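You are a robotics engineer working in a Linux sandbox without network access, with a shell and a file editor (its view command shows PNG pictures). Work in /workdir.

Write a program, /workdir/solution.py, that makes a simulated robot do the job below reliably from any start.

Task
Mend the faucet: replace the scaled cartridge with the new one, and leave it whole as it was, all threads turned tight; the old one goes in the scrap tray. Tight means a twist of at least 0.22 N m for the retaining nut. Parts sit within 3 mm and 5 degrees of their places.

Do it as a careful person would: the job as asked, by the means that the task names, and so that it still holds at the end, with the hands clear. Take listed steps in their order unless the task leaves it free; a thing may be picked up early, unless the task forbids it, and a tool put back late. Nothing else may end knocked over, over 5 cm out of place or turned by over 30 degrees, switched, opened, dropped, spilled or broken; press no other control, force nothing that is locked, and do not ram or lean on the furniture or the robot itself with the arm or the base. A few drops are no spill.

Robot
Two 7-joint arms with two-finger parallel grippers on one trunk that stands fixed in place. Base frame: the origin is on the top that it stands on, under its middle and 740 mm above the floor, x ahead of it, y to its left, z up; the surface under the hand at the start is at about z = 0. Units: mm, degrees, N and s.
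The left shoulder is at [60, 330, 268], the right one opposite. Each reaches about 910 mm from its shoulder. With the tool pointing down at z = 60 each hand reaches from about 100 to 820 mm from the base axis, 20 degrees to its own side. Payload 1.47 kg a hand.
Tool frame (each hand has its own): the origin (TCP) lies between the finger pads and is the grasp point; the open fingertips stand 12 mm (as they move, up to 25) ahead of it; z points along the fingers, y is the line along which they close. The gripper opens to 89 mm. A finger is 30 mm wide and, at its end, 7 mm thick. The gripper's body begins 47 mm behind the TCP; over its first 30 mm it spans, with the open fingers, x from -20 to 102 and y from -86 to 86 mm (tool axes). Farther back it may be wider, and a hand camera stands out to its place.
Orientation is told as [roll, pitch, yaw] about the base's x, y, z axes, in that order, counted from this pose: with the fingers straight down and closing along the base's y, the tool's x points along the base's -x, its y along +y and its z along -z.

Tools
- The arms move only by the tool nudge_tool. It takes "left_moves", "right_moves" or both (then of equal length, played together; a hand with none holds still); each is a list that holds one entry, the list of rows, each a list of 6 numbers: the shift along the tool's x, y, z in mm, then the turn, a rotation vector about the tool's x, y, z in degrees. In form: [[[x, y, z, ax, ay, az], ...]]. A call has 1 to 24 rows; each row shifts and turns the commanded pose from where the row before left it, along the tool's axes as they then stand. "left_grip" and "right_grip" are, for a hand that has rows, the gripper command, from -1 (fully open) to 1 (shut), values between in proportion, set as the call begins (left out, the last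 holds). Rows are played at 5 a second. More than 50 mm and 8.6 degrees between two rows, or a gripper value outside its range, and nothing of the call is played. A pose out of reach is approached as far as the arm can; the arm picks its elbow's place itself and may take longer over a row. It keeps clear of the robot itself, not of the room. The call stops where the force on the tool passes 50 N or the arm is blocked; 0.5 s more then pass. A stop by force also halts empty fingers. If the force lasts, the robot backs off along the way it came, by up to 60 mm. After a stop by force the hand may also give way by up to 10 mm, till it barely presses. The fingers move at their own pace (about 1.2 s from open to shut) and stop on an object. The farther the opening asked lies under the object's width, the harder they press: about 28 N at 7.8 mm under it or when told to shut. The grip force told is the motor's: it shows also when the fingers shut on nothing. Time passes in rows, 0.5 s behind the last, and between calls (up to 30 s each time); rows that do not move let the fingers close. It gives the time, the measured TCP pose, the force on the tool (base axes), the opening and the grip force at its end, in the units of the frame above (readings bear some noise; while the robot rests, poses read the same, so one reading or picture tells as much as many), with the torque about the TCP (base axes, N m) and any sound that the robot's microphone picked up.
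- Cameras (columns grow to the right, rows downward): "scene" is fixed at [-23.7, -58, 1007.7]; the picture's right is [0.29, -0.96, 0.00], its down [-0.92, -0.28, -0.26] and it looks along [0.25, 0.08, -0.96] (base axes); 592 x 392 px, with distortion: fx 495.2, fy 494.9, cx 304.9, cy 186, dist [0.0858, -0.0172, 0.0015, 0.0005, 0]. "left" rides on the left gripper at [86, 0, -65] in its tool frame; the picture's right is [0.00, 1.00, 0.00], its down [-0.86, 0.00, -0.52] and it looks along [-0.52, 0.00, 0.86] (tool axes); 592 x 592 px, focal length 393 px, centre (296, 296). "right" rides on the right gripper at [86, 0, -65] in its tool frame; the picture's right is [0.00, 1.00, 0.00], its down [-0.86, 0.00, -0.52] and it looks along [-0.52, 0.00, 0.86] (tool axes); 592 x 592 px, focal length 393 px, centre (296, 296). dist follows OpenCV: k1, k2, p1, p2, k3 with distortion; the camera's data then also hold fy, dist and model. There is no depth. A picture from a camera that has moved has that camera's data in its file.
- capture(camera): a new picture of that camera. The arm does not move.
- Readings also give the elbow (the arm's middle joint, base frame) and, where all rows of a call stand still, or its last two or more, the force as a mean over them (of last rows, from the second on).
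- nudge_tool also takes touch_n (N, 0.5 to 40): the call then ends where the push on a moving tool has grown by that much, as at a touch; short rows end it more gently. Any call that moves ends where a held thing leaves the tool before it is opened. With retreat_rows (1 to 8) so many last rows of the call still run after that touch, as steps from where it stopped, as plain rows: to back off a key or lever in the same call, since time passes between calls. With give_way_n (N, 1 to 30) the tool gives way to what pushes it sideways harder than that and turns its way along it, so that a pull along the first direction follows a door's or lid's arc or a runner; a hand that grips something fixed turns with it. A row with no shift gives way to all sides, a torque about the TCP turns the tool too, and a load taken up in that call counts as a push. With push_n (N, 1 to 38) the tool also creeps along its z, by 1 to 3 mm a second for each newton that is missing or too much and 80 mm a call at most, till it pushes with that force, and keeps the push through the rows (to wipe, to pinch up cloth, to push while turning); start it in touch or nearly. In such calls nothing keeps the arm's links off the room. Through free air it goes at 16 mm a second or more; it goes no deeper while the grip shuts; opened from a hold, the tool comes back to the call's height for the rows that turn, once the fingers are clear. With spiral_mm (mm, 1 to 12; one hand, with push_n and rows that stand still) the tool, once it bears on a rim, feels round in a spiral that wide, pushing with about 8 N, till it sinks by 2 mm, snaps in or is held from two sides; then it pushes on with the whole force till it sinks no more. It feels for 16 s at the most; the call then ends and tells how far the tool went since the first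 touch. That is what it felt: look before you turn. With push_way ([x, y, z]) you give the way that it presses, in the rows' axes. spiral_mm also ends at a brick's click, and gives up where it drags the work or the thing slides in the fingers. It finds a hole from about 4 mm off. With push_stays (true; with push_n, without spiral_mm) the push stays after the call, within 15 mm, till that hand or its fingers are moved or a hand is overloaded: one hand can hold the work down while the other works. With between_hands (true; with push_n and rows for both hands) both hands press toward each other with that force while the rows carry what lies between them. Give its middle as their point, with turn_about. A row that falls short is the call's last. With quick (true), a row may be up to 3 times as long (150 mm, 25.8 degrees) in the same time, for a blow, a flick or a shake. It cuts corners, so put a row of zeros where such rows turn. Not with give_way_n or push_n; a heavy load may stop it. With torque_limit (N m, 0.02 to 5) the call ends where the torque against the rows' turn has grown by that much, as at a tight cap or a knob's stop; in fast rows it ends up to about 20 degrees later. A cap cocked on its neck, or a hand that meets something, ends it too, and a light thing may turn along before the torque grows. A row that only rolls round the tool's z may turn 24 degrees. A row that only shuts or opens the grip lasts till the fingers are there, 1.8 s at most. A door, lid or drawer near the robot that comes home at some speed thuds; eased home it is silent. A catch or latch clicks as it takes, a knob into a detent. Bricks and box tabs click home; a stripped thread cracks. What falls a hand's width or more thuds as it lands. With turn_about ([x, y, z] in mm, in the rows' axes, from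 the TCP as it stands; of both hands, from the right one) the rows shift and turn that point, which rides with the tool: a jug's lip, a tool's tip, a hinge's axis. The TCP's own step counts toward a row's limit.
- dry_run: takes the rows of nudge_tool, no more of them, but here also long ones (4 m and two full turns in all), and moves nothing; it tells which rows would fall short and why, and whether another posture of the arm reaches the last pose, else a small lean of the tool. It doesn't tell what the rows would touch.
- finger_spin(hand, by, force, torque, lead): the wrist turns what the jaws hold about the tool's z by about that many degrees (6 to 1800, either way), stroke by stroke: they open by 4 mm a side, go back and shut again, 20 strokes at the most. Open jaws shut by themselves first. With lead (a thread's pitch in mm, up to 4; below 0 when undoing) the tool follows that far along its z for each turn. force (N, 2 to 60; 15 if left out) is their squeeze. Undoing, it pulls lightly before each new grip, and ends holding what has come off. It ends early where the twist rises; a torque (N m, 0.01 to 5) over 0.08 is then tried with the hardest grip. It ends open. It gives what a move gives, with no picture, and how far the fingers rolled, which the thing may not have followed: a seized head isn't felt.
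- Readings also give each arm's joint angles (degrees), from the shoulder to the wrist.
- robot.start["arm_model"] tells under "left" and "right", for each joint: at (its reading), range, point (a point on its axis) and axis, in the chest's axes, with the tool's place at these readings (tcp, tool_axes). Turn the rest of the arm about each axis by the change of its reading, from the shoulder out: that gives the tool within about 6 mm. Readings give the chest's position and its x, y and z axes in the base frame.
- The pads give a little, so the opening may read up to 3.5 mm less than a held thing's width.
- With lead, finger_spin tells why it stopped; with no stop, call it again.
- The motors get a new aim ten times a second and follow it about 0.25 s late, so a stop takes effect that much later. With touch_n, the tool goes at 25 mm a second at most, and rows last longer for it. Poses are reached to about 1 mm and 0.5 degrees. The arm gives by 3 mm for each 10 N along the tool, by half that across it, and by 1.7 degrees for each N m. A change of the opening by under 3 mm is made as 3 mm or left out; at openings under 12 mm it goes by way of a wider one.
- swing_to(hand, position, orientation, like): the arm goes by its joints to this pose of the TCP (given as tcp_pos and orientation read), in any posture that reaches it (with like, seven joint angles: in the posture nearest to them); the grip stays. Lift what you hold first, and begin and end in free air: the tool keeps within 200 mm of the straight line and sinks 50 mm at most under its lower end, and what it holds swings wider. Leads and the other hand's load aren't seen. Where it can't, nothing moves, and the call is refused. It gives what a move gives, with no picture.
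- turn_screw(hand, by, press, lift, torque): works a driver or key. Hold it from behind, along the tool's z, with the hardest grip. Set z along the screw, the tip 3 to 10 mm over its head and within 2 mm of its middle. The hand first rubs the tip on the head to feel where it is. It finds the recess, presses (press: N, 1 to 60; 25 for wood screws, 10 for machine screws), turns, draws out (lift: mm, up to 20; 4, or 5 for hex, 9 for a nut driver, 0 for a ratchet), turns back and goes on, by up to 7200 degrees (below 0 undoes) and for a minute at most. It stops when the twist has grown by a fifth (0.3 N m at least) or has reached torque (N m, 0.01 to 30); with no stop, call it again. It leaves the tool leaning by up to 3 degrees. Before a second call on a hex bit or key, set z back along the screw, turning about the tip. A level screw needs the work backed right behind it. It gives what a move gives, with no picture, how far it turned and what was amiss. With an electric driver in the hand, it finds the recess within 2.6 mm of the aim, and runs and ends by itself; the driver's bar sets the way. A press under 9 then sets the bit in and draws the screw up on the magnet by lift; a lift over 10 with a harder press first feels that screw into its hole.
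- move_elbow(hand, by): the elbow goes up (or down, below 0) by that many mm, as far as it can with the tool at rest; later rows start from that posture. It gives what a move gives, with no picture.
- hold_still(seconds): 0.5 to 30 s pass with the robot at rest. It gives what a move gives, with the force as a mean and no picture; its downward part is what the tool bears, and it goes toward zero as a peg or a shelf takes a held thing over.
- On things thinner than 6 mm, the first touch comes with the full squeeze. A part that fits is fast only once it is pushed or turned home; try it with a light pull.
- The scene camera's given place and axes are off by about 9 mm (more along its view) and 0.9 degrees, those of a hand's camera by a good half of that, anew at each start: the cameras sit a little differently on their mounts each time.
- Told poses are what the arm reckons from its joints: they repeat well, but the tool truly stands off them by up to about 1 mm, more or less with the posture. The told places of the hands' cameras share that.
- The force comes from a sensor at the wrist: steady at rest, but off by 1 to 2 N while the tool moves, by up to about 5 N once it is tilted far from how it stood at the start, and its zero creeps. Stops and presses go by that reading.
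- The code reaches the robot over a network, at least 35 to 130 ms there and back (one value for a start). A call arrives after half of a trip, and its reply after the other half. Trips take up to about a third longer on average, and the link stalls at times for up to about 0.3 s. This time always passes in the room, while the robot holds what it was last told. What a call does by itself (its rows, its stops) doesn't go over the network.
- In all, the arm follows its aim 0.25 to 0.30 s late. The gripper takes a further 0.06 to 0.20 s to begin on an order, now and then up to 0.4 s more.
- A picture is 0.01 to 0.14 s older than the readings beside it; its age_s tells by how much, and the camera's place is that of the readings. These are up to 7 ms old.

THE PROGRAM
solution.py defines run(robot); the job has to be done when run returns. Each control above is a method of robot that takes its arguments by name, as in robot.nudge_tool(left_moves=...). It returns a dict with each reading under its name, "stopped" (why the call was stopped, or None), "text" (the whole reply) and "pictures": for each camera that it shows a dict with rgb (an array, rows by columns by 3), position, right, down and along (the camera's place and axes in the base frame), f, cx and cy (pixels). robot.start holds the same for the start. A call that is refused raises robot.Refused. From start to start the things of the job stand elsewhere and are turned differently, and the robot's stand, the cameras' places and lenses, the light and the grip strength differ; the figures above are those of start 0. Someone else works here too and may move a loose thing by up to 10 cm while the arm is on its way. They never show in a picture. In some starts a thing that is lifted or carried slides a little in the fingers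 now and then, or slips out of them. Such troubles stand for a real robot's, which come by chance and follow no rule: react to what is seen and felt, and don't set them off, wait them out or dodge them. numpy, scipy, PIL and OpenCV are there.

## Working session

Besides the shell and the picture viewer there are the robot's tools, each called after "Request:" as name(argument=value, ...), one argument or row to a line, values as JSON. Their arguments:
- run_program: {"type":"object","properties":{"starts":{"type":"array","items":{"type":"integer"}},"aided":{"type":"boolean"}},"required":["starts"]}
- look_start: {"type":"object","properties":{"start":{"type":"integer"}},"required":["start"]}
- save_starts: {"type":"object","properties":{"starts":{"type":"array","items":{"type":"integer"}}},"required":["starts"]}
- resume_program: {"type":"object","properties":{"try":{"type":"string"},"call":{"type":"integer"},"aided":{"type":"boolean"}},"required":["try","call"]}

Start 0 reads:
time: 0.0
left_tcp_pos: [366.1, 138.5, 355.2]
left_orientation: [0.0, 0.0, -0.1]
left_force: [0.0, 0.0, 0.0]
left_ft_torque: [0.0, 0.0, 0.0]
left_grip_width: 88.8
left_finger_force: 0.1
left_joint angles: [53.3, -23.7, -16.6, 118.1, -6.7, 84.8, -141.4]
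left_elbow: [29.0, 397.1, 557.2]
right_tcp_pos: [409.1, -216.0, 315.1]
right_orientation: [0.0, -0.1, 0.0]
right_force: [0.0, 0.0, 0.0]
right_ft_torque: [0.0, 0.0, 0.0]
right_grip_width: 88.8
right_finger_force: 0.0
right_joint angles: [78.5, -34.9, -45.6, 123.0, -24.4, 83.6, -138.6]
right_elbow: [69.0, -472.1, 529.0]
chest position: [-0.0, 0.1, 267.8]
chest axes: [[1.0, -0.0002, 0.0], [0.0002, 1.0, 0.0], [0.0, 0.0, 1.0]]
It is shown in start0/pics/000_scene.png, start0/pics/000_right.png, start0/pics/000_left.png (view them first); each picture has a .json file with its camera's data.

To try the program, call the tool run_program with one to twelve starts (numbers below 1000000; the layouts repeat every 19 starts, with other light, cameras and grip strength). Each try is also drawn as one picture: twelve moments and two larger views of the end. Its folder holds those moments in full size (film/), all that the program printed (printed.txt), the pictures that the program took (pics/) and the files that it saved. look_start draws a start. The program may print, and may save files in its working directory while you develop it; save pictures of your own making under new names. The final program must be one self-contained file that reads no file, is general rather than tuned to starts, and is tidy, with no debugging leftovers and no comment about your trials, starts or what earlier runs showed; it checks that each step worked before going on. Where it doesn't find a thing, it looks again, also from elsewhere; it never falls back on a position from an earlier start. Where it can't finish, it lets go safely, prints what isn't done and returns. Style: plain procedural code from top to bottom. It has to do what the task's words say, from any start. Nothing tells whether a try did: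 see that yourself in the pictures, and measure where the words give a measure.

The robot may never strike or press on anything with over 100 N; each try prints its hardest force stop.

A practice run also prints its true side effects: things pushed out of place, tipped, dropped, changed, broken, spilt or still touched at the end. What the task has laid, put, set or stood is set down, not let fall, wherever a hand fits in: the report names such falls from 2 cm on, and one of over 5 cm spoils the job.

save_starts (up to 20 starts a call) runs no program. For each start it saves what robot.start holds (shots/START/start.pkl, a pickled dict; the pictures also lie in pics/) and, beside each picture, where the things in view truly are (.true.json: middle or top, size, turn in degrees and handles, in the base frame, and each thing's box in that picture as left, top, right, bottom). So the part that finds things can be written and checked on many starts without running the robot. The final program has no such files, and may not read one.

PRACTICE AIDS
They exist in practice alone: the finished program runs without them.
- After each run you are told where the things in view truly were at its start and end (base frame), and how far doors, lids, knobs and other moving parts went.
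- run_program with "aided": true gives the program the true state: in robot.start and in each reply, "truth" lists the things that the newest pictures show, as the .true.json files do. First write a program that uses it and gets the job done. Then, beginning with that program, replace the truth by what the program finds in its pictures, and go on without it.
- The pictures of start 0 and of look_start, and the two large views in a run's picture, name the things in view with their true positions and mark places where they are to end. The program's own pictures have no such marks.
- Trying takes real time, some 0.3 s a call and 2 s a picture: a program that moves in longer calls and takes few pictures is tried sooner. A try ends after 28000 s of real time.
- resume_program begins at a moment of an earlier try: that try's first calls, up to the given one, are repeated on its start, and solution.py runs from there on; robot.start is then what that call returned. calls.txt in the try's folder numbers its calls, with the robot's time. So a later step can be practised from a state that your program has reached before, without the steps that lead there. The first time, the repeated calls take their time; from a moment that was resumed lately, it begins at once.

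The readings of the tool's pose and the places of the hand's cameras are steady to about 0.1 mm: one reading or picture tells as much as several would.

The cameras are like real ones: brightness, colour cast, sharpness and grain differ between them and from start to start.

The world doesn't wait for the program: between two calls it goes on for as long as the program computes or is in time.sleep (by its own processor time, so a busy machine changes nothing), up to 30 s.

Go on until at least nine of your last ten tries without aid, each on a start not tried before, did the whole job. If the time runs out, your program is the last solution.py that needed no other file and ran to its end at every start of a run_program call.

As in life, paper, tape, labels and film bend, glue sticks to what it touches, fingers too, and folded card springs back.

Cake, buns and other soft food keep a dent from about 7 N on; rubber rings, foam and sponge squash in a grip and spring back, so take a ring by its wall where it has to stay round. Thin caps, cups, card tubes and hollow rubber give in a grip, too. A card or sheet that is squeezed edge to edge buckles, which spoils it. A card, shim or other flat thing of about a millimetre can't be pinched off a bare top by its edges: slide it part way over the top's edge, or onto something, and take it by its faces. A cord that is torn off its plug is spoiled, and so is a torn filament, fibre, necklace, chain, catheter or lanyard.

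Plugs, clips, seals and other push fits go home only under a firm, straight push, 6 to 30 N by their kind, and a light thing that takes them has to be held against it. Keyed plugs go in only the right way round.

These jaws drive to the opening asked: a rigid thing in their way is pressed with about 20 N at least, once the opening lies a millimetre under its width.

```bash
cd /workdir; ls -laR . | head -50; cat start0/pics/*.json; nproc; python3 -c "import cv2, numpy, scipy; print(cv2.__version__, numpy.__version__, scipy.__version__)"
```

```text
.:
total 16
drwxr-xr-x  4 agent agent 4096 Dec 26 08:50 .
drwxr-xr-x 22 root  root  4096 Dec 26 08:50 ..
drwxr-xr-x  2 agent agent 4096 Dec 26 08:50 pics
drwxr-xr-x  3 agent agent 4096 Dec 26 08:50 start0

./pics:
total 8
drwxr-xr-x 2 agent agent 4096 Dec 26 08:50 .
drwxr-xr-x 4 agent agent 4096 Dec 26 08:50 ..

./start0:
total 12
drwxr-xr-x 3 agent agent 4096 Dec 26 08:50 .
drwxr-xr-x 4 agent agent 4096 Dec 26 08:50 ..
drwxr-xr-x 2 agent agent 4096 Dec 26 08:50 pics

./start0/pics:
total 1196
drwxr-xr-x 2 agent agent   4096 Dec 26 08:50 .
drwxr-xr-x 3 agent agent   4096 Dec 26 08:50 ..
-rw-r--r-- 1 agent agent    193 Jan  1  1970 000_left.json
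-rw-r--r-- 1 agent agent 396868 Jan  1  1970 000_left.png
-rw-r--r-- 1 agent agent    194 Jan  1  1970 000_right.json
-rw-r--r-- 1 agent agent 485040 Jan  1  1970 000_right.png
-rw-r--r-- 1 agent agent    272 Jan  1  1970 000_scene.json
-rw-r--r-- 1 agent agent 316529 Jan  1  1970 000_scene.png
{"position": [280.1, 137.9, 419.3], "right": [0.0018, 1.0, -0.0001], "down": [0.8562, -0.0015, 0.5165], "along": [0.5165, -0.001, -0.8562], "f": 393.0, "cx": 296.0, "cy": 296.0, "age_s": 0.098}{"position": [323.4, -216.0, 379.1], "right": [0.0003, 1.0, -0.0003], "down": [0.8553, -0.0002, 0.5182], "along": [0.5182, -0.0004, -0.8553], "f": 393.0, "cx": 296.0, "cy": 296.0, "age_s": 0.11}{"position": [-23.7, -58.0, 1007.7], "right": [0.2909, -0.9568, 0.0], "down": [-0.923, -0.2806, -0.2632], "along": [0.2518, 0.0765, -0.9647], "f": 495.2, "cx": 304.9, "cy": 186.0, "fy": 494.9, "dist": [0.0858, -0.0172, 0.0015, 0.0005, 0], "model": "radial", "age_s": 0.12}2
4.12.0 2.3.5 1.16.1
```

View /workdir/start0/pics/000_scene.png

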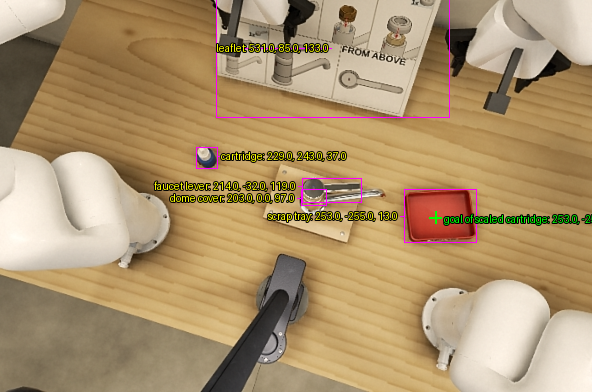

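View /workdir/start0/pics/000_right.png

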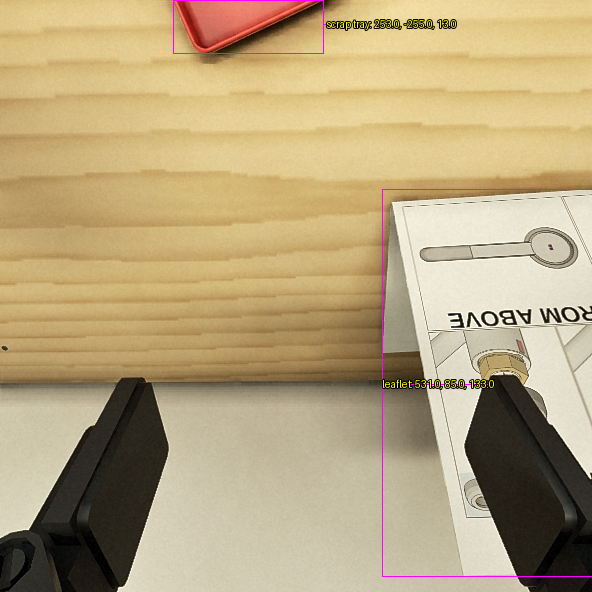

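View /workdir/start0/pics/000_left.png

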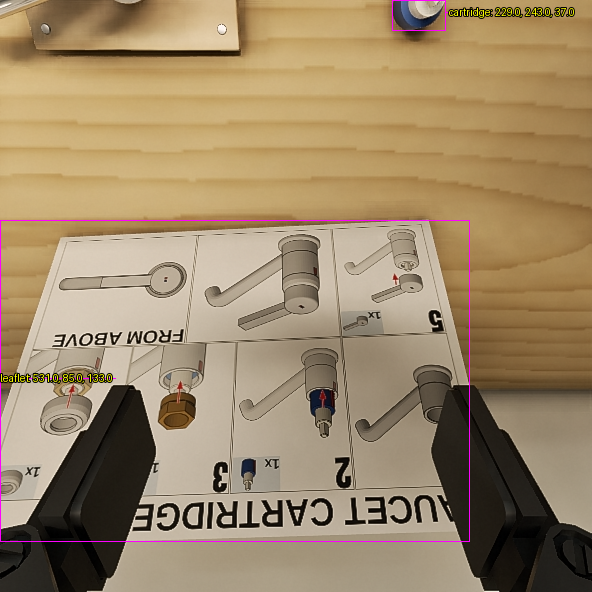

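Request:
save_starts(
  starts=[0,1,2,3,4,5,6,7,8,9,10,11,12,13,14,15,16,17,18],
)

```text
shots/0: start.pkl, pics/000_scene.true.json, pics/000_right.true.json, pics/000_left.true.json
shots/1: start.pkl, pics/000_scene.true.json, pics/000_right.true.json, pics/000_left.true.json
shots/2: start.pkl, pics/000_scene.true.json, pics/000_right.true.json, pics/000_left.true.json
shots/3: start.pkl, pics/000_scene.true.json, pics/000_right.true.json, pics/000_left.true.json
shots/4: start.pkl, pics/000_scene.true.json, pics/000_right.true.json, pics/000_left.true.json
shots/5: start.pkl, pics/000_scene.true.json, pics/000_right.true.json, pics/000_left.true.json
shots/6: start.pkl, pics/000_scene.true.json, pics/000_right.true.json, pics/000_left.true.json
shots/7: start.pkl, pics/000_scene.true.json, pics/000_right.true.json, pics/000_left.true.json
shots/8: start.pkl, pics/000_scene.true.json, pics/000_right.true.json, pics/000_left.true.json
shots/9: start.pkl, pics/000_scene.true.json, pics/000_right.true.json, pics/000_left.true.json
shots/10: start.pkl, pics/000_scene.true.json, pics/000_right.true.json, pics/000_left.true.json
shots/11: start.pkl, pics/000_scene.true.json, pics/000_right.true.json, pics/000_left.true.json
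shots/12: start.pkl, pics/000_scene.true.json, pics/000_right.true.json, pics/000_left.true.json
shots/13: start.pkl, pics/000_scene.true.json, pics/000_right.true.json, pics/000_left.true.json
shots/14: start.pkl, pics/000_scene.true.json, pics/000_right.true.json, pics/000_left.true.json
shots/15: start.pkl, pics/000_scene.true.json, pics/000_right.true.json, pics/000_left.true.json
shots/16: start.pkl, pics/000_scene.true.json, pics/000_right.true.json, pics/000_left.true.json
shots/17: start.pkl, pics/000_scene.true.json, pics/000_right.true.json, pics/000_left.true.json
shots/18: start.pkl, pics/000_scene.true.json, pics/000_right.true.json, pics/000_left.true.json
```

```bash
cd /workdir; cat shots/0/pics/000_scene.true.json; echo; python3 -c "
import pickle
d=pickle.load(open('shots/0/start.pkl','rb'))
for k,v in d.items():
    if k=='pictures':
        for c,p in v.items(): print(c,{a:(b if a!='rgb' else b.shape) for a,b in p.items()})
    else: print(k,repr(v))
"
python3 - <<'E'
import json
for s in range(19):
    t=json.load(open(f'/workdir/shots/{s}/pics/000_scene.true.json'))
    print(s)
    for o in (t if isinstance(t,list) else t.get('things',t)):
        print('   ',o)
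E
```

```text
{"time_s": 0.0, "things": [{"name": "cartridge", "centre": [229.0, 243.0, 37.0], "size": [38.0, 35.0, 74.0], "yaw": -45.0, "tilt": 0, "foot_top_z": [0.0, 74.0], "box": [196, 147, 217, 168]}, {"name": "dome cover", "centre": [203.0, 0.0, 97.0], "size": [45.0, 45.0, 18.0], "yaw": -70.0, "tilt": 0, "foot_top_z": [88.0, 106.0], "box": [301, 189, 326, 205]}, {"name": "faucet lever", "centre": [214.0, -32.0, 119.0], "size": [109.0, 42.0, 24.0], "yaw": -70.0, "tilt": 0, "foot_top_z": [107.0, 131.0], "box": [302, 178, 361, 202]}, {"name": "faucet scrap", "top": [253.0, -255.0, 4.0], "size": [124.0, 94.0], "yaw": -70.0}, {"name": "leaflet", "centre": [531.0, 85.0, 133.0], "size": [420.0, 193.0, 265.0], "yaw": -87.0, "tilt": 0, "foot_top_z": [0.0, 265.0], "box": [216, -22, 449, 117]}, {"name": "scrap tray", "centre": [253.0, -255.0, 13.0], "size": [130.0, 100.0, 25.0], "yaw": -70.0, "tilt": 0, "foot_top_z": [0.0, 25.0], "box": [404, 189, 476, 242]}]}
stopped None
text 'time: 0.0\nleft_tcp_pos: [366.1, 138.5, 355.2]\nleft_orientation: [0.0, 0.0, -0.1]\nleft_force: [0.0, 0.0, 0.0]\nleft_ft_torque: [0.0, 0.0, 0.0]\nleft_grip_width: 88.8\nleft_finger_force: 0.1\nleft_joint angles: [53.3, -23.7, -16.6, 118.1, -6.7, 84.8, -141.4]\nleft_elbow: [29.0, 397.1, 557.2]\nright_tcp_pos: [409.1, -216.0, 315.1]\nright_orientation: [0.0, -0.1, 0.0]\nright_force: [0.0, 0.0, 0.0]\nright_ft_torque: [0.0, 0.0, 0.0]\nright_grip_width: 88.8\nright_finger_force: 0.0\nright_joint angles: [78.5, -34.9, -45.6, 123.0, -24.4, 83.6, -138.6]\nright_elbow: [69.0, -472.1, 529.0]\nchest position: [-0.0, 0.1, 267.8]\nchest axes: [[1.0, -0.0002, 0.0], [0.0002, 1.0, 0.0], [0.0, 0.0, 1.0]]'
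time 0.0
left_tcp_pos [366.1, 138.5, 355.2]
left_orientation [0.0, 0.0, -0.1]
left_force [0.0, 0.0, 0.0]
left_ft_torque [0.0, 0.0, 0.0]
left_grip_width 88.8
left_finger_force 0.1
left_joint angles [53.3, -23.7, -16.6, 118.1, -6.7, 84.8, -141.4]
left_elbow [29.0, 397.1, 557.2]
right_tcp_pos [409.1, -216.0, 315.1]
right_orientation [0.0, -0.1, 0.0]
right_force [0.0, 0.0, 0.0]
right_ft_torque [0.0, 0.0, 0.0]
right_grip_width 88.8
right_finger_force 0.0
right_joint angles [78.5, -34.9, -45.6, 123.0, -24.4, 83.6, -138.6]
right_elbow [69.0, -472.1, 529.0]
chest position [-0.0, 0.1, 267.8]
chest axes [[1.0, -0.0002, 0.0], [0.0002, 1.0, 0.0], [0.0, 0.0, 1.0]]
scene {'position': array([ -23.7,  -58. , 1007.7]), 'right': array([ 0.2909, -0.9568,  0.    ]), 'down': array([-0.923 , -0.2806, -0.2632]), 'along': array([ 0.2518,  0.0765, -0.9647]), 'f': 495.2, 'cx': 304.9, 'cy': 186.0, 'fy': 494.9, 'dist': array([ 0.0858, -0.0172,  0.0015,  0.0005,  0.    ]), 'model': 'radial', 'age_s': 0.12, 'rgb': (392, 592, 3)}
right {'position': array([ 323.4, -216. ,  379.1]), 'right': array([ 3.e-04,  1.e+00, -3.e-04]), 'down': array([ 8.553e-01, -2.000e-04,  5.182e-01]), 'along': array([ 5.182e-01, -4.000e-04, -8.553e-01]), 'f': 393.0, 'cx': 296.0, 'cy': 296.0, 'age_s': 0.11, 'rgb': (592, 592, 3)}
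left {'position': array([280.1, 137.9, 419.3]), 'right': array([ 1.8e-03,  1.0e+00, -1.0e-04]), 'down': array([ 0.8562, -0.0015,  0.5165]), 'along': array([ 0.5165, -0.001 , -0.8562]), 'f': 393.0, 'cx': 296.0, 'cy': 296.0, 'age_s': 0.098, 'rgb': (592, 592, 3)}
arm_model {'left': {'at': [53.34, -23.71, -16.62, 118.07, -6.66, 84.8, -141.38], 'range': [[-175.0, 175.0], [-116.0, 118.0], [-175.0, 175.0], [-3.0, 181.0], [-175.0, 175.0], [-95.0, 178.0], [-175.0, 175.0]], 'point': [[60.0, 330.0, 0.0], [60.0, 330.0, 0.0], [-10.4, 424.5, 268.3], [29.2, 396.6, 288.5], [306.6, 186.1, 334.1], [306.6, 186.1, 334.1], [365.9, 138.7, 237.1]], 'axis': [[0.0, 0.0, -1.0], [0.8022, 0.597, 0.0], [0.2401, -0.3226, -0.9156], [0.6123, 0.7822, -0.1151], [-0.7776, 0.6221, 0.0908], [0.6248, 0.7808, 0.0005], [-0.0002, -0.0005, 1.0]], 'slides': [False, False, False, False, False, False, False], 'tcp': [366.0, 138.7, 87.3], 'tool_axes': [[-1.0, 0.0008, -0.0002], [0.0008, 1.0, 0.0005], [0.0002, 0.0005, -1.0]]}, 'right': {'at': [78.54, -34.95, -45.65, 122.96, -24.4, 83.59, -138.64], 'range': [[-175.0, 175.0], [-116.0, 118.0], [-175.0, 175.0], [-3.0, 181.0], [-175.0, 175.0], [-95.0, 178.0], [-175.0, 175.0]], 'point': [[60.0, -330.0, 0.0], [60.0, -330.0, 0.0], [26.7, -494.5, 240.2], [69.4, -472.5, 261.2], [351.7, -266.1, 293.8], [351.7, -266.1, 293.8], [408.9, -215.8, 196.9]], 'axis': [[0.0, 0.0, 1.0], [-0.9801, 0.1987, 0.0], [-0.1138, -0.5614, 0.8197], [-0.5687, 0.7133, 0.4096], [0.7455, 0.6574, -0.11], [-0.6615, 0.7499, -0.0011], [0.002, 0.0003, -1.0]], 'slides': [False, False, False, False, False, False, False], 'tcp': [409.2, -215.8, 47.1], 'tool_axes': [[-1.0, -0.001, -0.002], [-0.001, 1.0, 0.0003], [0.002, 0.0003, -1.0]]}}
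0
    {'name': 'cartridge', 'centre': [229.0, 243.0, 37.0], 'size': [38.0, 35.0, 74.0], 'yaw': -45.0, 'tilt': 0, 'foot_top_z': [0.0, 74.0], 'box': [196, 147, 217, 168]}
    {'name': 'dome cover', 'centre': [203.0, 0.0, 97.0], 'size': [45.0, 45.0, 18.0], 'yaw': -70.0, 'tilt': 0, 'foot_top_z': [88.0, 106.0], 'box': [301, 189, 326, 205]}
    {'name': 'faucet lever', 'centre': [214.0, -32.0, 119.0], 'size': [109.0, 42.0, 24.0], 'yaw': -70.0, 'tilt': 0, 'foot_top_z': [107.0, 131.0], 'box': [302, 178, 361, 202]}
    {'name': 'faucet scrap', 'top': [253.0, -255.0, 4.0], 'size': [124.0, 94.0], 'yaw': -70.0}
    {'name': 'leaflet', 'centre': [531.0, 85.0, 133.0], 'size': [420.0, 193.0, 265.0], 'yaw': -87.0, 'tilt': 0, 'foot_top_z': [0.0, 265.0], 'box': [216, -22, 449, 117]}
    {'name': 'scrap tray', 'centre': [253.0, -255.0, 13.0], 'size': [130.0, 100.0, 25.0], 'yaw': -70.0, 'tilt': 0, 'foot_top_z': [0.0, 25.0], 'box': [404, 189, 476, 242]}
1
    {'name': 'cartridge', 'centre': [18.0, 143.0, 37.0], 'size': [38.0, 35.0, 74.0], 'yaw': 105.0, 'tilt': 0, 'foot_top_z': [0.0, 74.0], 'box': [257, 239, 276, 263]}
    {'name': 'dome cover', 'centre': [203.0, 100.0, 97.0], 'size': [45.0, 45.0, 18.0], 'yaw': -70.0, 'tilt': 0, 'foot_top_z': [88.0, 106.0], 'box': [343, 192, 366, 210]}
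    {'name': 'faucet lever', 'centre': [214.0, 68.0, 119.0], 'size': [109.0, 42.0, 24.0], 'yaw': -70.0, 'tilt': 0, 'foot_top_z': [107.0, 131.0], 'box': [344, 180, 400, 216]}
    {'name': 'faucet scrap', 'top': [216.0, -139.0, 4.0], 'size': [124.0, 94.0], 'yaw': -115.0}
    {'name': 'leaflet', 'centre': [501.0, 62.0, 133.0], 'size': [420.0, 193.0, 265.0], 'yaw': -100.0, 'tilt': 0, 'foot_top_z': [0.0, 265.0], 'box': [379, -16, 599, 253]}
    {'name': 'scrap tray', 'centre': [216.0, -139.0, 13.0], 'size': [130.0, 100.0, 25.0], 'yaw': -115.0, 'tilt': 0, 'foot_top_z': [0.0, 25.0], 'box': [404, 264, 480, 344]}
2
    {'name': 'cartridge', 'centre': [202.0, 329.0, 37.0], 'size': [38.0, 35.0, 74.0], 'yaw': 22.0, 'tilt': 0, 'foot_top_z': [0.0, 74.0], 'box': [297, 197, 312, 214]}
    {'name': 'dome cover', 'centre': [285.0, 210.0, 97.0], 'size': [45.0, 45.0, 18.0], 'yaw': -115.0, 'tilt': 0, 'foot_top_z': [88.0, 106.0]}
    {'name': 'faucet lever', 'centre': [271.0, 180.0, 119.0], 'size': [109.0, 42.0, 24.0], 'yaw': -115.0, 'tilt': 0, 'foot_top_z': [107.0, 131.0], 'box': [288, 114, 328, 137]}
    {'name': 'leaflet', 'centre': [499.0, 65.0, 133.0], 'size': [420.0, 193.0, 265.0], 'yaw': -144.0, 'tilt': 0, 'foot_top_z': [0.0, 265.0], 'box': [144, -17, 336, 115]}
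3
    {'name': 'cartridge', 'centre': [83.0, -133.0, 37.0], 'size': [38.0, 35.0, 74.0], 'yaw': -65.0, 'tilt': 0, 'foot_top_z': [0.0, 74.0], 'box': [274, 244, 289, 259]}
    {'name': 'dome cover', 'centre': [285.0, -210.0, 97.0], 'size': [45.0, 45.0, 18.0], 'yaw': -25.0, 'tilt': 0, 'foot_top_z': [88.0, 106.0], 'box': [309, 172, 327, 185]}
    {'name': 'faucet lever', 'centre': [315.0, -224.0, 119.0], 'size': [109.0, 42.0, 24.0], 'yaw': -25.0, 'tilt': 0, 'foot_top_z': [107.0, 131.0], 'box': [311, 144, 338, 182]}
    {'name': 'faucet scrap', 'top': [372.0, -443.0, 4.0], 'size': [124.0, 94.0], 'yaw': -9.0}
    {'name': 'leaflet', 'centre': [605.0, -35.0, 133.0], 'size': [420.0, 193.0, 265.0], 'yaw': -41.0, 'tilt': 0, 'foot_top_z': [0.0, 265.0], 'box': [180, -22, 342, 146]}
    {'name': 'scrap tray', 'centre': [372.0, -443.0, 13.0], 'size': [130.0, 100.0, 25.0], 'yaw': -9.0, 'tilt': 0, 'foot_top_z': [0.0, 25.0], 'box': [379, 141, 399, 184]}
4
    {'name': 'cartridge', 'centre': [147.0, 125.0, 37.0], 'size': [38.0, 35.0, 74.0], 'yaw': 109.0, 'tilt': 0, 'foot_top_z': [0.0, 74.0], 'box': [190, 152, 211, 171]}
    {'name': 'dome cover', 'centre': [253.0, -150.0, 97.0], 'size': [45.0, 45.0, 18.0], 'yaw': -70.0, 'tilt': 0, 'foot_top_z': [88.0, 106.0], 'box': [328, 137, 352, 154]}
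    {'name': 'faucet lever', 'centre': [264.0, -181.0, 119.0], 'size': [109.0, 42.0, 24.0], 'yaw': -70.0, 'tilt': 0, 'foot_top_z': [107.0, 131.0], 'box': [330, 126, 386, 151]}
    {'name': 'faucet scrap', 'top': [191.0, -440.0, 4.0], 'size': [124.0, 94.0], 'yaw': -106.0}
    {'name': 'leaflet', 'centre': [472.0, -172.0, 133.0], 'size': [420.0, 193.0, 265.0], 'yaw': -86.0, 'tilt': 0, 'foot_top_z': [0.0, 265.0], 'box': [274, -24, 523, 126]}
    {'name': 'scrap tray', 'centre': [191.0, -440.0, 13.0], 'size': [130.0, 100.0, 25.0], 'yaw': -106.0, 'tilt': 0, 'foot_top_z': [0.0, 25.0], 'box': [438, 187, 489, 257]}
5
    {'name': 'cartridge', 'centre': [213.0, 253.0, 37.0], 'size': [38.0, 35.0, 74.0], 'yaw': 46.0, 'tilt': 0, 'foot_top_z': [0.0, 74.0], 'box': [249, 199, 260, 224]}
    {'name': 'dome cover', 'centre': [203.0, 100.0, 97.0], 'size': [45.0, 45.0, 18.0], 'yaw': -70.0, 'tilt': 0, 'foot_top_z': [88.0, 106.0], 'box': [313, 222, 340, 242]}
    {'name': 'faucet lever', 'centre': [214.0, 68.0, 119.0], 'size': [109.0, 42.0, 24.0], 'yaw': -70.0, 'tilt': 0, 'foot_top_z': [107.0, 131.0], 'box': [315, 210, 378, 237]}
    {'name': 'faucet scrap', 'top': [138.0, -85.0, 4.0], 'size': [124.0, 94.0], 'yaw': -93.0}
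    {'name': 'leaflet', 'centre': [505.0, 179.0, 133.0], 'size': [420.0, 193.0, 265.0], 'yaw': -101.0, 'tilt': 0, 'foot_top_z': [0.0, 265.0], 'box': [223, -22, 448, 182]}
    {'name': 'scrap tray', 'centre': [138.0, -85.0, 13.0], 'size': [130.0, 100.0, 25.0], 'yaw': -93.0, 'tilt': 0, 'foot_top_z': [0.0, 25.0], 'box': [371, 266, 455, 343]}
6
    {'name': 'cartridge', 'centre': [121.0, -156.0, 37.0], 'size': [38.0, 35.0, 74.0], 'yaw': 85.0, 'tilt': 0, 'foot_top_z': [0.0, 74.0], 'box': [274, 187, 292, 207]}
    {'name': 'dome cover', 'centre': [285.0, -210.0, 97.0], 'size': [45.0, 45.0, 18.0], 'yaw': -25.0, 'tilt': 0, 'foot_top_z': [88.0, 106.0], 'box': [362, 183, 390, 203]}
    {'name': 'faucet lever', 'centre': [315.0, -224.0, 119.0], 'size': [109.0, 42.0, 24.0], 'yaw': -25.0, 'tilt': 0, 'foot_top_z': [107.0, 131.0], 'box': [364, 168, 429, 200]}
    {'name': 'faucet scrap', 'top': [355.0, -416.0, 4.0], 'size': [124.0, 94.0], 'yaw': -39.0}
    {'name': 'leaflet', 'centre': [492.0, 16.0, 133.0], 'size': [420.0, 193.0, 265.0], 'yaw': -57.0, 'tilt': 0, 'foot_top_z': [0.0, 265.0], 'box': [361, 5, 619, 219]}
    {'name': 'scrap tray', 'centre': [355.0, -416.0, 13.0], 'size': [130.0, 100.0, 25.0], 'yaw': -39.0, 'tilt': 0, 'foot_top_z': [0.0, 25.0], 'box': [378, 275, 480, 370]}
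7
    {'name': 'cartridge', 'centre': [96.0, -53.0, 37.0], 'size': [38.0, 35.0, 74.0], 'yaw': 73.0, 'tilt': 0, 'foot_top_z': [0.0, 74.0], 'box': [265, 236, 281, 254]}
    {'name': 'dome cover', 'centre': [214.0, -139.0, 97.0], 'size': [45.0, 45.0, 18.0], 'yaw': -25.0, 'tilt': 0, 'foot_top_z': [88.0, 106.0], 'box': [297, 182, 317, 196]}
    {'name': 'faucet lever', 'centre': [245.0, -153.0, 119.0], 'size': [109.0, 42.0, 24.0], 'yaw': -25.0, 'tilt': 0, 'foot_top_z': [107.0, 131.0], 'box': [297, 147, 323, 192]}
    {'name': 'faucet scrap', 'top': [377.0, -358.0, 4.0], 'size': [124.0, 94.0], 'yaw': -30.0}
    {'name': 'leaflet', 'centre': [443.0, -47.0, 133.0], 'size': [420.0, 193.0, 265.0], 'yaw': -61.0, 'tilt': 0, 'foot_top_z': [0.0, 265.0], 'box': [159, 0, 353, 188]}
    {'name': 'scrap tray', 'centre': [377.0, -358.0, 13.0], 'size': [130.0, 100.0, 25.0], 'yaw': -30.0, 'tilt': 0, 'foot_top_z': [0.0, 25.0], 'box': [360, 104, 389, 154]}
8
    {'name': 'cartridge', 'centre': [42.0, 103.0, 37.0], 'size': [38.0, 35.0, 74.0], 'yaw': 54.0, 'tilt': 0, 'foot_top_z': [0.0, 74.0], 'box': [156, 329, 184, 367]}
    {'name': 'dome cover', 'centre': [214.0, -139.0, 97.0], 'size': [45.0, 45.0, 18.0], 'yaw': -25.0, 'tilt': 0, 'foot_top_z': [88.0, 106.0], 'box': [274, 195, 301, 213]}
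    {'name': 'faucet lever', 'centre': [245.0, -153.0, 119.0], 'size': [109.0, 42.0, 24.0], 'yaw': -25.0, 'tilt': 0, 'foot_top_z': [107.0, 131.0], 'box': [275, 154, 299, 204]}
    {'name': 'faucet scrap', 'top': [353.0, -282.0, 4.0], 'size': [124.0, 94.0], 'yaw': -10.0}
    {'name': 'leaflet', 'centre': [363.0, 20.0, 133.0], 'size': [420.0, 193.0, 265.0], 'yaw': -42.0, 'tilt': 0, 'foot_top_z': [0.0, 265.0], 'box': [44, 46, 279, 300]}
    {'name': 'scrap tray', 'centre': [353.0, -282.0, 13.0], 'size': [130.0, 100.0, 25.0], 'yaw': -10.0, 'tilt': 0, 'foot_top_z': [0.0, 25.0], 'box': [306, 142, 361, 193]}
9
    {'name': 'cartridge', 'centre': [160.0, -72.0, 37.0], 'size': [38.0, 35.0, 74.0], 'yaw': 158.0, 'tilt': 0, 'foot_top_z': [0.0, 74.0], 'box': [210, 274, 229, 305]}
    {'name': 'dome cover', 'centre': [285.0, -210.0, 97.0], 'size': [45.0, 45.0, 18.0], 'yaw': -25.0, 'tilt': 0, 'foot_top_z': [88.0, 106.0], 'box': [255, 204, 276, 219]}
    {'name': 'faucet lever', 'centre': [315.0, -224.0, 119.0], 'size': [109.0, 42.0, 24.0], 'yaw': -25.0, 'tilt': 0, 'foot_top_z': [107.0, 131.0], 'box': [255, 171, 275, 211]}
    {'name': 'faucet scrap', 'top': [387.0, -368.0, 4.0], 'size': [124.0, 94.0], 'yaw': -51.0}
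    {'name': 'leaflet', 'centre': [540.0, -91.0, 133.0], 'size': [420.0, 193.0, 265.0], 'yaw': -48.0, 'tilt': 0, 'foot_top_z': [0.0, 265.0], 'box': [88, 42, 267, 239]}
    {'name': 'scrap tray', 'centre': [387.0, -368.0, 13.0], 'size': [130.0, 100.0, 25.0], 'yaw': -51.0, 'tilt': 0, 'foot_top_z': [0.0, 25.0], 'box': [286, 184, 318, 214]}
10
    {'name': 'cartridge', 'centre': [235.0, -342.0, 37.0], 'size': [38.0, 35.0, 74.0], 'yaw': -104.0, 'tilt': 0, 'foot_top_z': [0.0, 74.0], 'box': [281, 191, 297, 221]}
    {'name': 'dome cover', 'centre': [285.0, -210.0, 97.0], 'size': [45.0, 45.0, 18.0], 'yaw': -25.0, 'tilt': 0, 'foot_top_z': [88.0, 106.0], 'box': [321, 158, 340, 169]}
    {'name': 'faucet lever', 'centre': [315.0, -224.0, 119.0], 'size': [109.0, 42.0, 24.0], 'yaw': -25.0, 'tilt': 0, 'foot_top_z': [107.0, 131.0], 'box': [322, 145, 359, 168]}
    {'name': 'faucet scrap', 'top': [425.0, -464.0, 4.0], 'size': [124.0, 94.0], 'yaw': -58.0}
    {'name': 'leaflet', 'centre': [454.0, -28.0, 133.0], 'size': [420.0, 193.0, 265.0], 'yaw': -37.0, 'tilt': 0, 'foot_top_z': [0.0, 265.0], 'box': [342, 55, 509, 226]}
    {'name': 'scrap tray', 'centre': [425.0, -464.0, 13.0], 'size': [130.0, 100.0, 25.0], 'yaw': -58.0, 'tilt': 0, 'foot_top_z': [0.0, 25.0], 'box': [317, 242, 376, 296]}
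11
    {'name': 'cartridge', 'centre': [79.0, 70.0, 37.0], 'size': [38.0, 35.0, 74.0], 'yaw': 79.0, 'tilt': 0, 'foot_top_z': [0.0, 74.0], 'box': [138, 322, 169, 364]}
    {'name': 'dome cover', 'centre': [214.0, -139.0, 97.0], 'size': [45.0, 45.0, 18.0], 'yaw': -25.0, 'tilt': 0, 'foot_top_z': [88.0, 106.0], 'box': [255, 212, 284, 230]}
    {'name': 'faucet lever', 'centre': [245.0, -153.0, 119.0], 'size': [109.0, 42.0, 24.0], 'yaw': -25.0, 'tilt': 0, 'foot_top_z': [107.0, 131.0], 'box': [255, 168, 283, 221]}
    {'name': 'faucet scrap', 'top': [397.0, -349.0, 4.0], 'size': [124.0, 94.0], 'yaw': -18.0}
    {'name': 'leaflet', 'centre': [367.0, 31.0, 133.0], 'size': [420.0, 193.0, 265.0], 'yaw': -44.0, 'tilt': 0, 'foot_top_z': [0.0, 265.0], 'box': [-9, 32, 265, 321]}
    {'name': 'scrap tray', 'centre': [397.0, -349.0, 13.0], 'size': [130.0, 100.0, 25.0], 'yaw': -18.0, 'tilt': 0, 'foot_top_z': [0.0, 25.0], 'box': [324, 142, 374, 190]}
12
    {'name': 'cartridge', 'centre': [234.0, 259.0, 37.0], 'size': [38.0, 35.0, 74.0], 'yaw': 58.0, 'tilt': 0, 'foot_top_z': [0.0, 74.0], 'box': [181, 163, 202, 185]}
    {'name': 'dome cover', 'centre': [203.0, 100.0, 97.0], 'size': [45.0, 45.0, 18.0], 'yaw': -70.0, 'tilt': 0, 'foot_top_z': [88.0, 106.0], 'box': [254, 189, 280, 204]}
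    {'name': 'faucet lever', 'centre': [214.0, 68.0, 119.0], 'size': [109.0, 42.0, 24.0], 'yaw': -70.0, 'tilt': 0, 'foot_top_z': [107.0, 131.0], 'box': [254, 172, 315, 200]}
    {'name': 'faucet scrap', 'top': [222.0, -186.0, 4.0], 'size': [124.0, 94.0], 'yaw': -121.0}
    {'name': 'leaflet', 'centre': [552.0, 48.0, 133.0], 'size': [420.0, 193.0, 265.0], 'yaw': -86.0, 'tilt': 0, 'foot_top_z': [0.0, 265.0], 'box': [205, -22, 443, 98]}
    {'name': 'scrap tray', 'centre': [222.0, -186.0, 13.0], 'size': [130.0, 100.0, 25.0], 'yaw': -121.0, 'tilt': 0, 'foot_top_z': [0.0, 25.0], 'box': [374, 173, 456, 251]}
13
    {'name': 'cartridge', 'centre': [186.0, 151.0, 37.0], 'size': [38.0, 35.0, 74.0], 'yaw': -98.0, 'tilt': 0, 'foot_top_z': [0.0, 74.0], 'box': [230, 123, 250, 150]}
    {'name': 'dome cover', 'centre': [253.0, -50.0, 97.0], 'size': [45.0, 45.0, 18.0], 'yaw': -70.0, 'tilt': 0, 'foot_top_z': [88.0, 106.0], 'box': [319, 172, 345, 191]}
    {'name': 'faucet lever', 'centre': [264.0, -82.0, 119.0], 'size': [109.0, 42.0, 24.0], 'yaw': -70.0, 'tilt': 0, 'foot_top_z': [107.0, 131.0], 'box': [321, 159, 381, 200]}
    {'name': 'faucet scrap', 'top': [290.0, -281.0, 4.0], 'size': [124.0, 94.0], 'yaw': -76.0}
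    {'name': 'leaflet', 'centre': [544.0, -121.0, 133.0], 'size': [420.0, 193.0, 265.0], 'yaw': -75.0, 'tilt': 0, 'foot_top_z': [0.0, 265.0], 'box': [352, -25, 595, 230]}
    {'name': 'scrap tray', 'centre': [290.0, -281.0, 13.0], 'size': [130.0, 100.0, 25.0], 'yaw': -76.0, 'tilt': 0, 'foot_top_z': [0.0, 25.0], 'box': [387, 232, 479, 319]}
14
    {'name': 'cartridge', 'centre': [134.0, -95.0, 37.0], 'size': [38.0, 35.0, 74.0], 'yaw': 156.0, 'tilt': 0, 'foot_top_z': [0.0, 74.0], 'box': [222, 263, 236, 285]}
    {'name': 'dome cover', 'centre': [285.0, -210.0, 97.0], 'size': [45.0, 45.0, 18.0], 'yaw': -25.0, 'tilt': 0, 'foot_top_z': [88.0, 106.0], 'box': [255, 211, 271, 221]}
    {'name': 'faucet lever', 'centre': [315.0, -224.0, 119.0], 'size': [109.0, 42.0, 24.0], 'yaw': -25.0, 'tilt': 0, 'foot_top_z': [107.0, 131.0], 'box': [255, 186, 271, 217]}
    {'name': 'faucet scrap', 'top': [466.0, -390.0, 4.0], 'size': [124.0, 94.0], 'yaw': -68.0}
    {'name': 'leaflet', 'centre': [423.0, -35.0, 133.0], 'size': [420.0, 193.0, 265.0], 'yaw': -38.0, 'tilt': 0, 'foot_top_z': [0.0, 265.0], 'box': [138, 101, 266, 266]}
    {'name': 'scrap tray', 'centre': [466.0, -390.0, 13.0], 'size': [130.0, 100.0, 25.0], 'yaw': -68.0, 'tilt': 0, 'foot_top_z': [0.0, 25.0], 'box': [313, 166, 337, 193]}
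15
    {'name': 'cartridge', 'centre': [95.0, 72.0, 37.0], 'size': [38.0, 35.0, 74.0], 'yaw': -107.0, 'tilt': 0, 'foot_top_z': [0.0, 74.0], 'box': [290, 138, 302, 163]}
    {'name': 'dome cover', 'centre': [214.0, -139.0, 97.0], 'size': [45.0, 45.0, 18.0], 'yaw': -25.0, 'tilt': 0, 'foot_top_z': [88.0, 106.0], 'box': [304, 180, 324, 193]}
    {'name': 'faucet lever', 'centre': [245.0, -153.0, 119.0], 'size': [109.0, 42.0, 24.0], 'yaw': -25.0, 'tilt': 0, 'foot_top_z': [107.0, 131.0], 'box': [306, 168, 339, 192]}
    {'name': 'faucet scrap', 'top': [333.0, -399.0, 4.0], 'size': [124.0, 94.0], 'yaw': -58.0}
    {'name': 'leaflet', 'centre': [379.0, 9.0, 133.0], 'size': [420.0, 193.0, 265.0], 'yaw': -45.0, 'tilt': 0, 'foot_top_z': [0.0, 265.0], 'box': [321, 77, 484, 255]}
    {'name': 'scrap tray', 'centre': [333.0, -399.0, 13.0], 'size': [130.0, 100.0, 25.0], 'yaw': -58.0, 'tilt': 0, 'foot_top_z': [0.0, 25.0], 'box': [302, 270, 363, 332]}
16
    {'name': 'cartridge', 'centre': [256.0, 271.0, 37.0], 'size': [38.0, 35.0, 74.0], 'yaw': -66.0, 'tilt': 0, 'foot_top_z': [0.0, 74.0], 'box': [143, 180, 167, 205]}
    {'name': 'dome cover', 'centre': [253.0, 0.0, 97.0], 'size': [45.0, 45.0, 18.0], 'yaw': -70.0, 'tilt': 0, 'foot_top_z': [88.0, 106.0], 'box': [281, 193, 308, 210]}
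    {'name': 'faucet lever', 'centre': [264.0, -31.0, 119.0], 'size': [109.0, 42.0, 24.0], 'yaw': -70.0, 'tilt': 0, 'foot_top_z': [107.0, 131.0], 'box': [282, 176, 345, 206]}
    {'name': 'faucet scrap', 'top': [261.0, -284.0, 4.0], 'size': [124.0, 94.0], 'yaw': -77.0}
    {'name': 'leaflet', 'centre': [577.0, 42.0, 133.0], 'size': [420.0, 193.0, 265.0], 'yaw': -78.0, 'tilt': 0, 'foot_top_z': [0.0, 265.0], 'box': [185, -21, 404, 115]}
    {'name': 'scrap tray', 'centre': [261.0, -284.0, 13.0], 'size': [130.0, 100.0, 25.0], 'yaw': -77.0, 'tilt': 0, 'foot_top_z': [0.0, 25.0], 'box': [408, 194, 489, 255]}
17
    {'name': 'cartridge', 'centre': [162.0, -2.0, 37.0], 'size': [38.0, 35.0, 74.0], 'yaw': -174.0, 'tilt': 0, 'foot_top_z': [0.0, 74.0], 'box': [253, 172, 273, 207]}
    {'name': 'dome cover', 'centre': [214.0, -139.0, 97.0], 'size': [45.0, 45.0, 18.0], 'yaw': -25.0, 'tilt': 0, 'foot_top_z': [88.0, 106.0], 'box': [267, 215, 295, 231]}
    {'name': 'faucet lever', 'centre': [245.0, -153.0, 119.0], 'size': [109.0, 42.0, 24.0], 'yaw': -25.0, 'tilt': 0, 'foot_top_z': [107.0, 131.0], 'box': [268, 194, 329, 229]}
    {'name': 'faucet scrap', 'top': [344.0, -264.0, 4.0], 'size': [124.0, 94.0], 'yaw': -37.0}
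    {'name': 'leaflet', 'centre': [471.0, -52.0, 133.0], 'size': [420.0, 193.0, 265.0], 'yaw': -37.0, 'tilt': 0, 'foot_top_z': [0.0, 265.0], 'box': [305, 85, 603, 326]}
    {'name': 'scrap tray', 'centre': [344.0, -264.0, 13.0], 'size': [130.0, 100.0, 25.0], 'yaw': -37.0, 'tilt': 0, 'foot_top_z': [0.0, 25.0], 'box': [307, 272, 406, 361]}
18
    {'name': 'cartridge', 'centre': [85.0, 23.0, 37.0], 'size': [38.0, 35.0, 74.0], 'yaw': -175.0, 'tilt': 0, 'foot_top_z': [0.0, 74.0], 'box': [241, 230, 257, 241]}
    {'name': 'dome cover', 'centre': [253.0, 0.0, 97.0], 'size': [45.0, 45.0, 18.0], 'yaw': -70.0, 'tilt': 0, 'foot_top_z': [88.0, 106.0], 'box': [280, 156, 303, 173]}
    {'name': 'faucet lever', 'centre': [264.0, -32.0, 119.0], 'size': [109.0, 42.0, 24.0], 'yaw': -70.0, 'tilt': 0, 'foot_top_z': [107.0, 131.0], 'box': [280, 143, 337, 167]}
    {'name': 'faucet scrap', 'top': [267.0, -197.0, 4.0], 'size': [124.0, 94.0], 'yaw': -106.0}
    {'name': 'scrap tray', 'centre': [267.0, -197.0, 13.0], 'size': [130.0, 100.0, 25.0], 'yaw': -106.0, 'tilt': 0, 'foot_top_z': [0.0, 25.0], 'box': [343, 168, 420, 240]}
    {'name': 'leaflet', 'centre': [537.0, -70.0, 133.0], 'size': [420.0, 193.0, 265.0], 'yaw': -99.0, 'tilt': 0, 'foot_top_z': [0.0, 265.0], 'box': [268, -22, 471, 160]}
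```

```bash
cd /workdir; mkdir -p dev; python3 - <<'E'
import cv2, numpy as np
ims=[cv2.imread(f'shots/{s}/pics/000_scene.png') for s in range(19)]
print([i.shape for i in ims])
for k,(a,b) in enumerate([(0,9),(9,19)]):
    L=[cv2.resize(i,(592,392)) for i in ims[a:b]]
    for j,i in enumerate(L): cv2.putText(i,str(a+j),(10,30),0,1,(0,0,255),2)
    while len(L)%3: L.append(np.zeros_like(L[0]))
    cv2.imwrite(f'dev/m{k}.png',np.vstack([np.hstack(L[i:i+3]) for i in range(0,len(L),3)]))
E
```

```text
[(392, 592, 3), (392, 592, 3), (392, 592, 3), (392, 592, 3), (392, 592, 3), (392, 592, 3), (392, 592, 3), (392, 592, 3), (392, 592, 3), (392, 592, 3), (392, 592, 3), (392, 592, 3), (392, 592, 3), (392, 592, 3), (392, 592, 3), (392, 592, 3), (392, 592, 3), (392, 592, 3), (392, 592, 3)]
```

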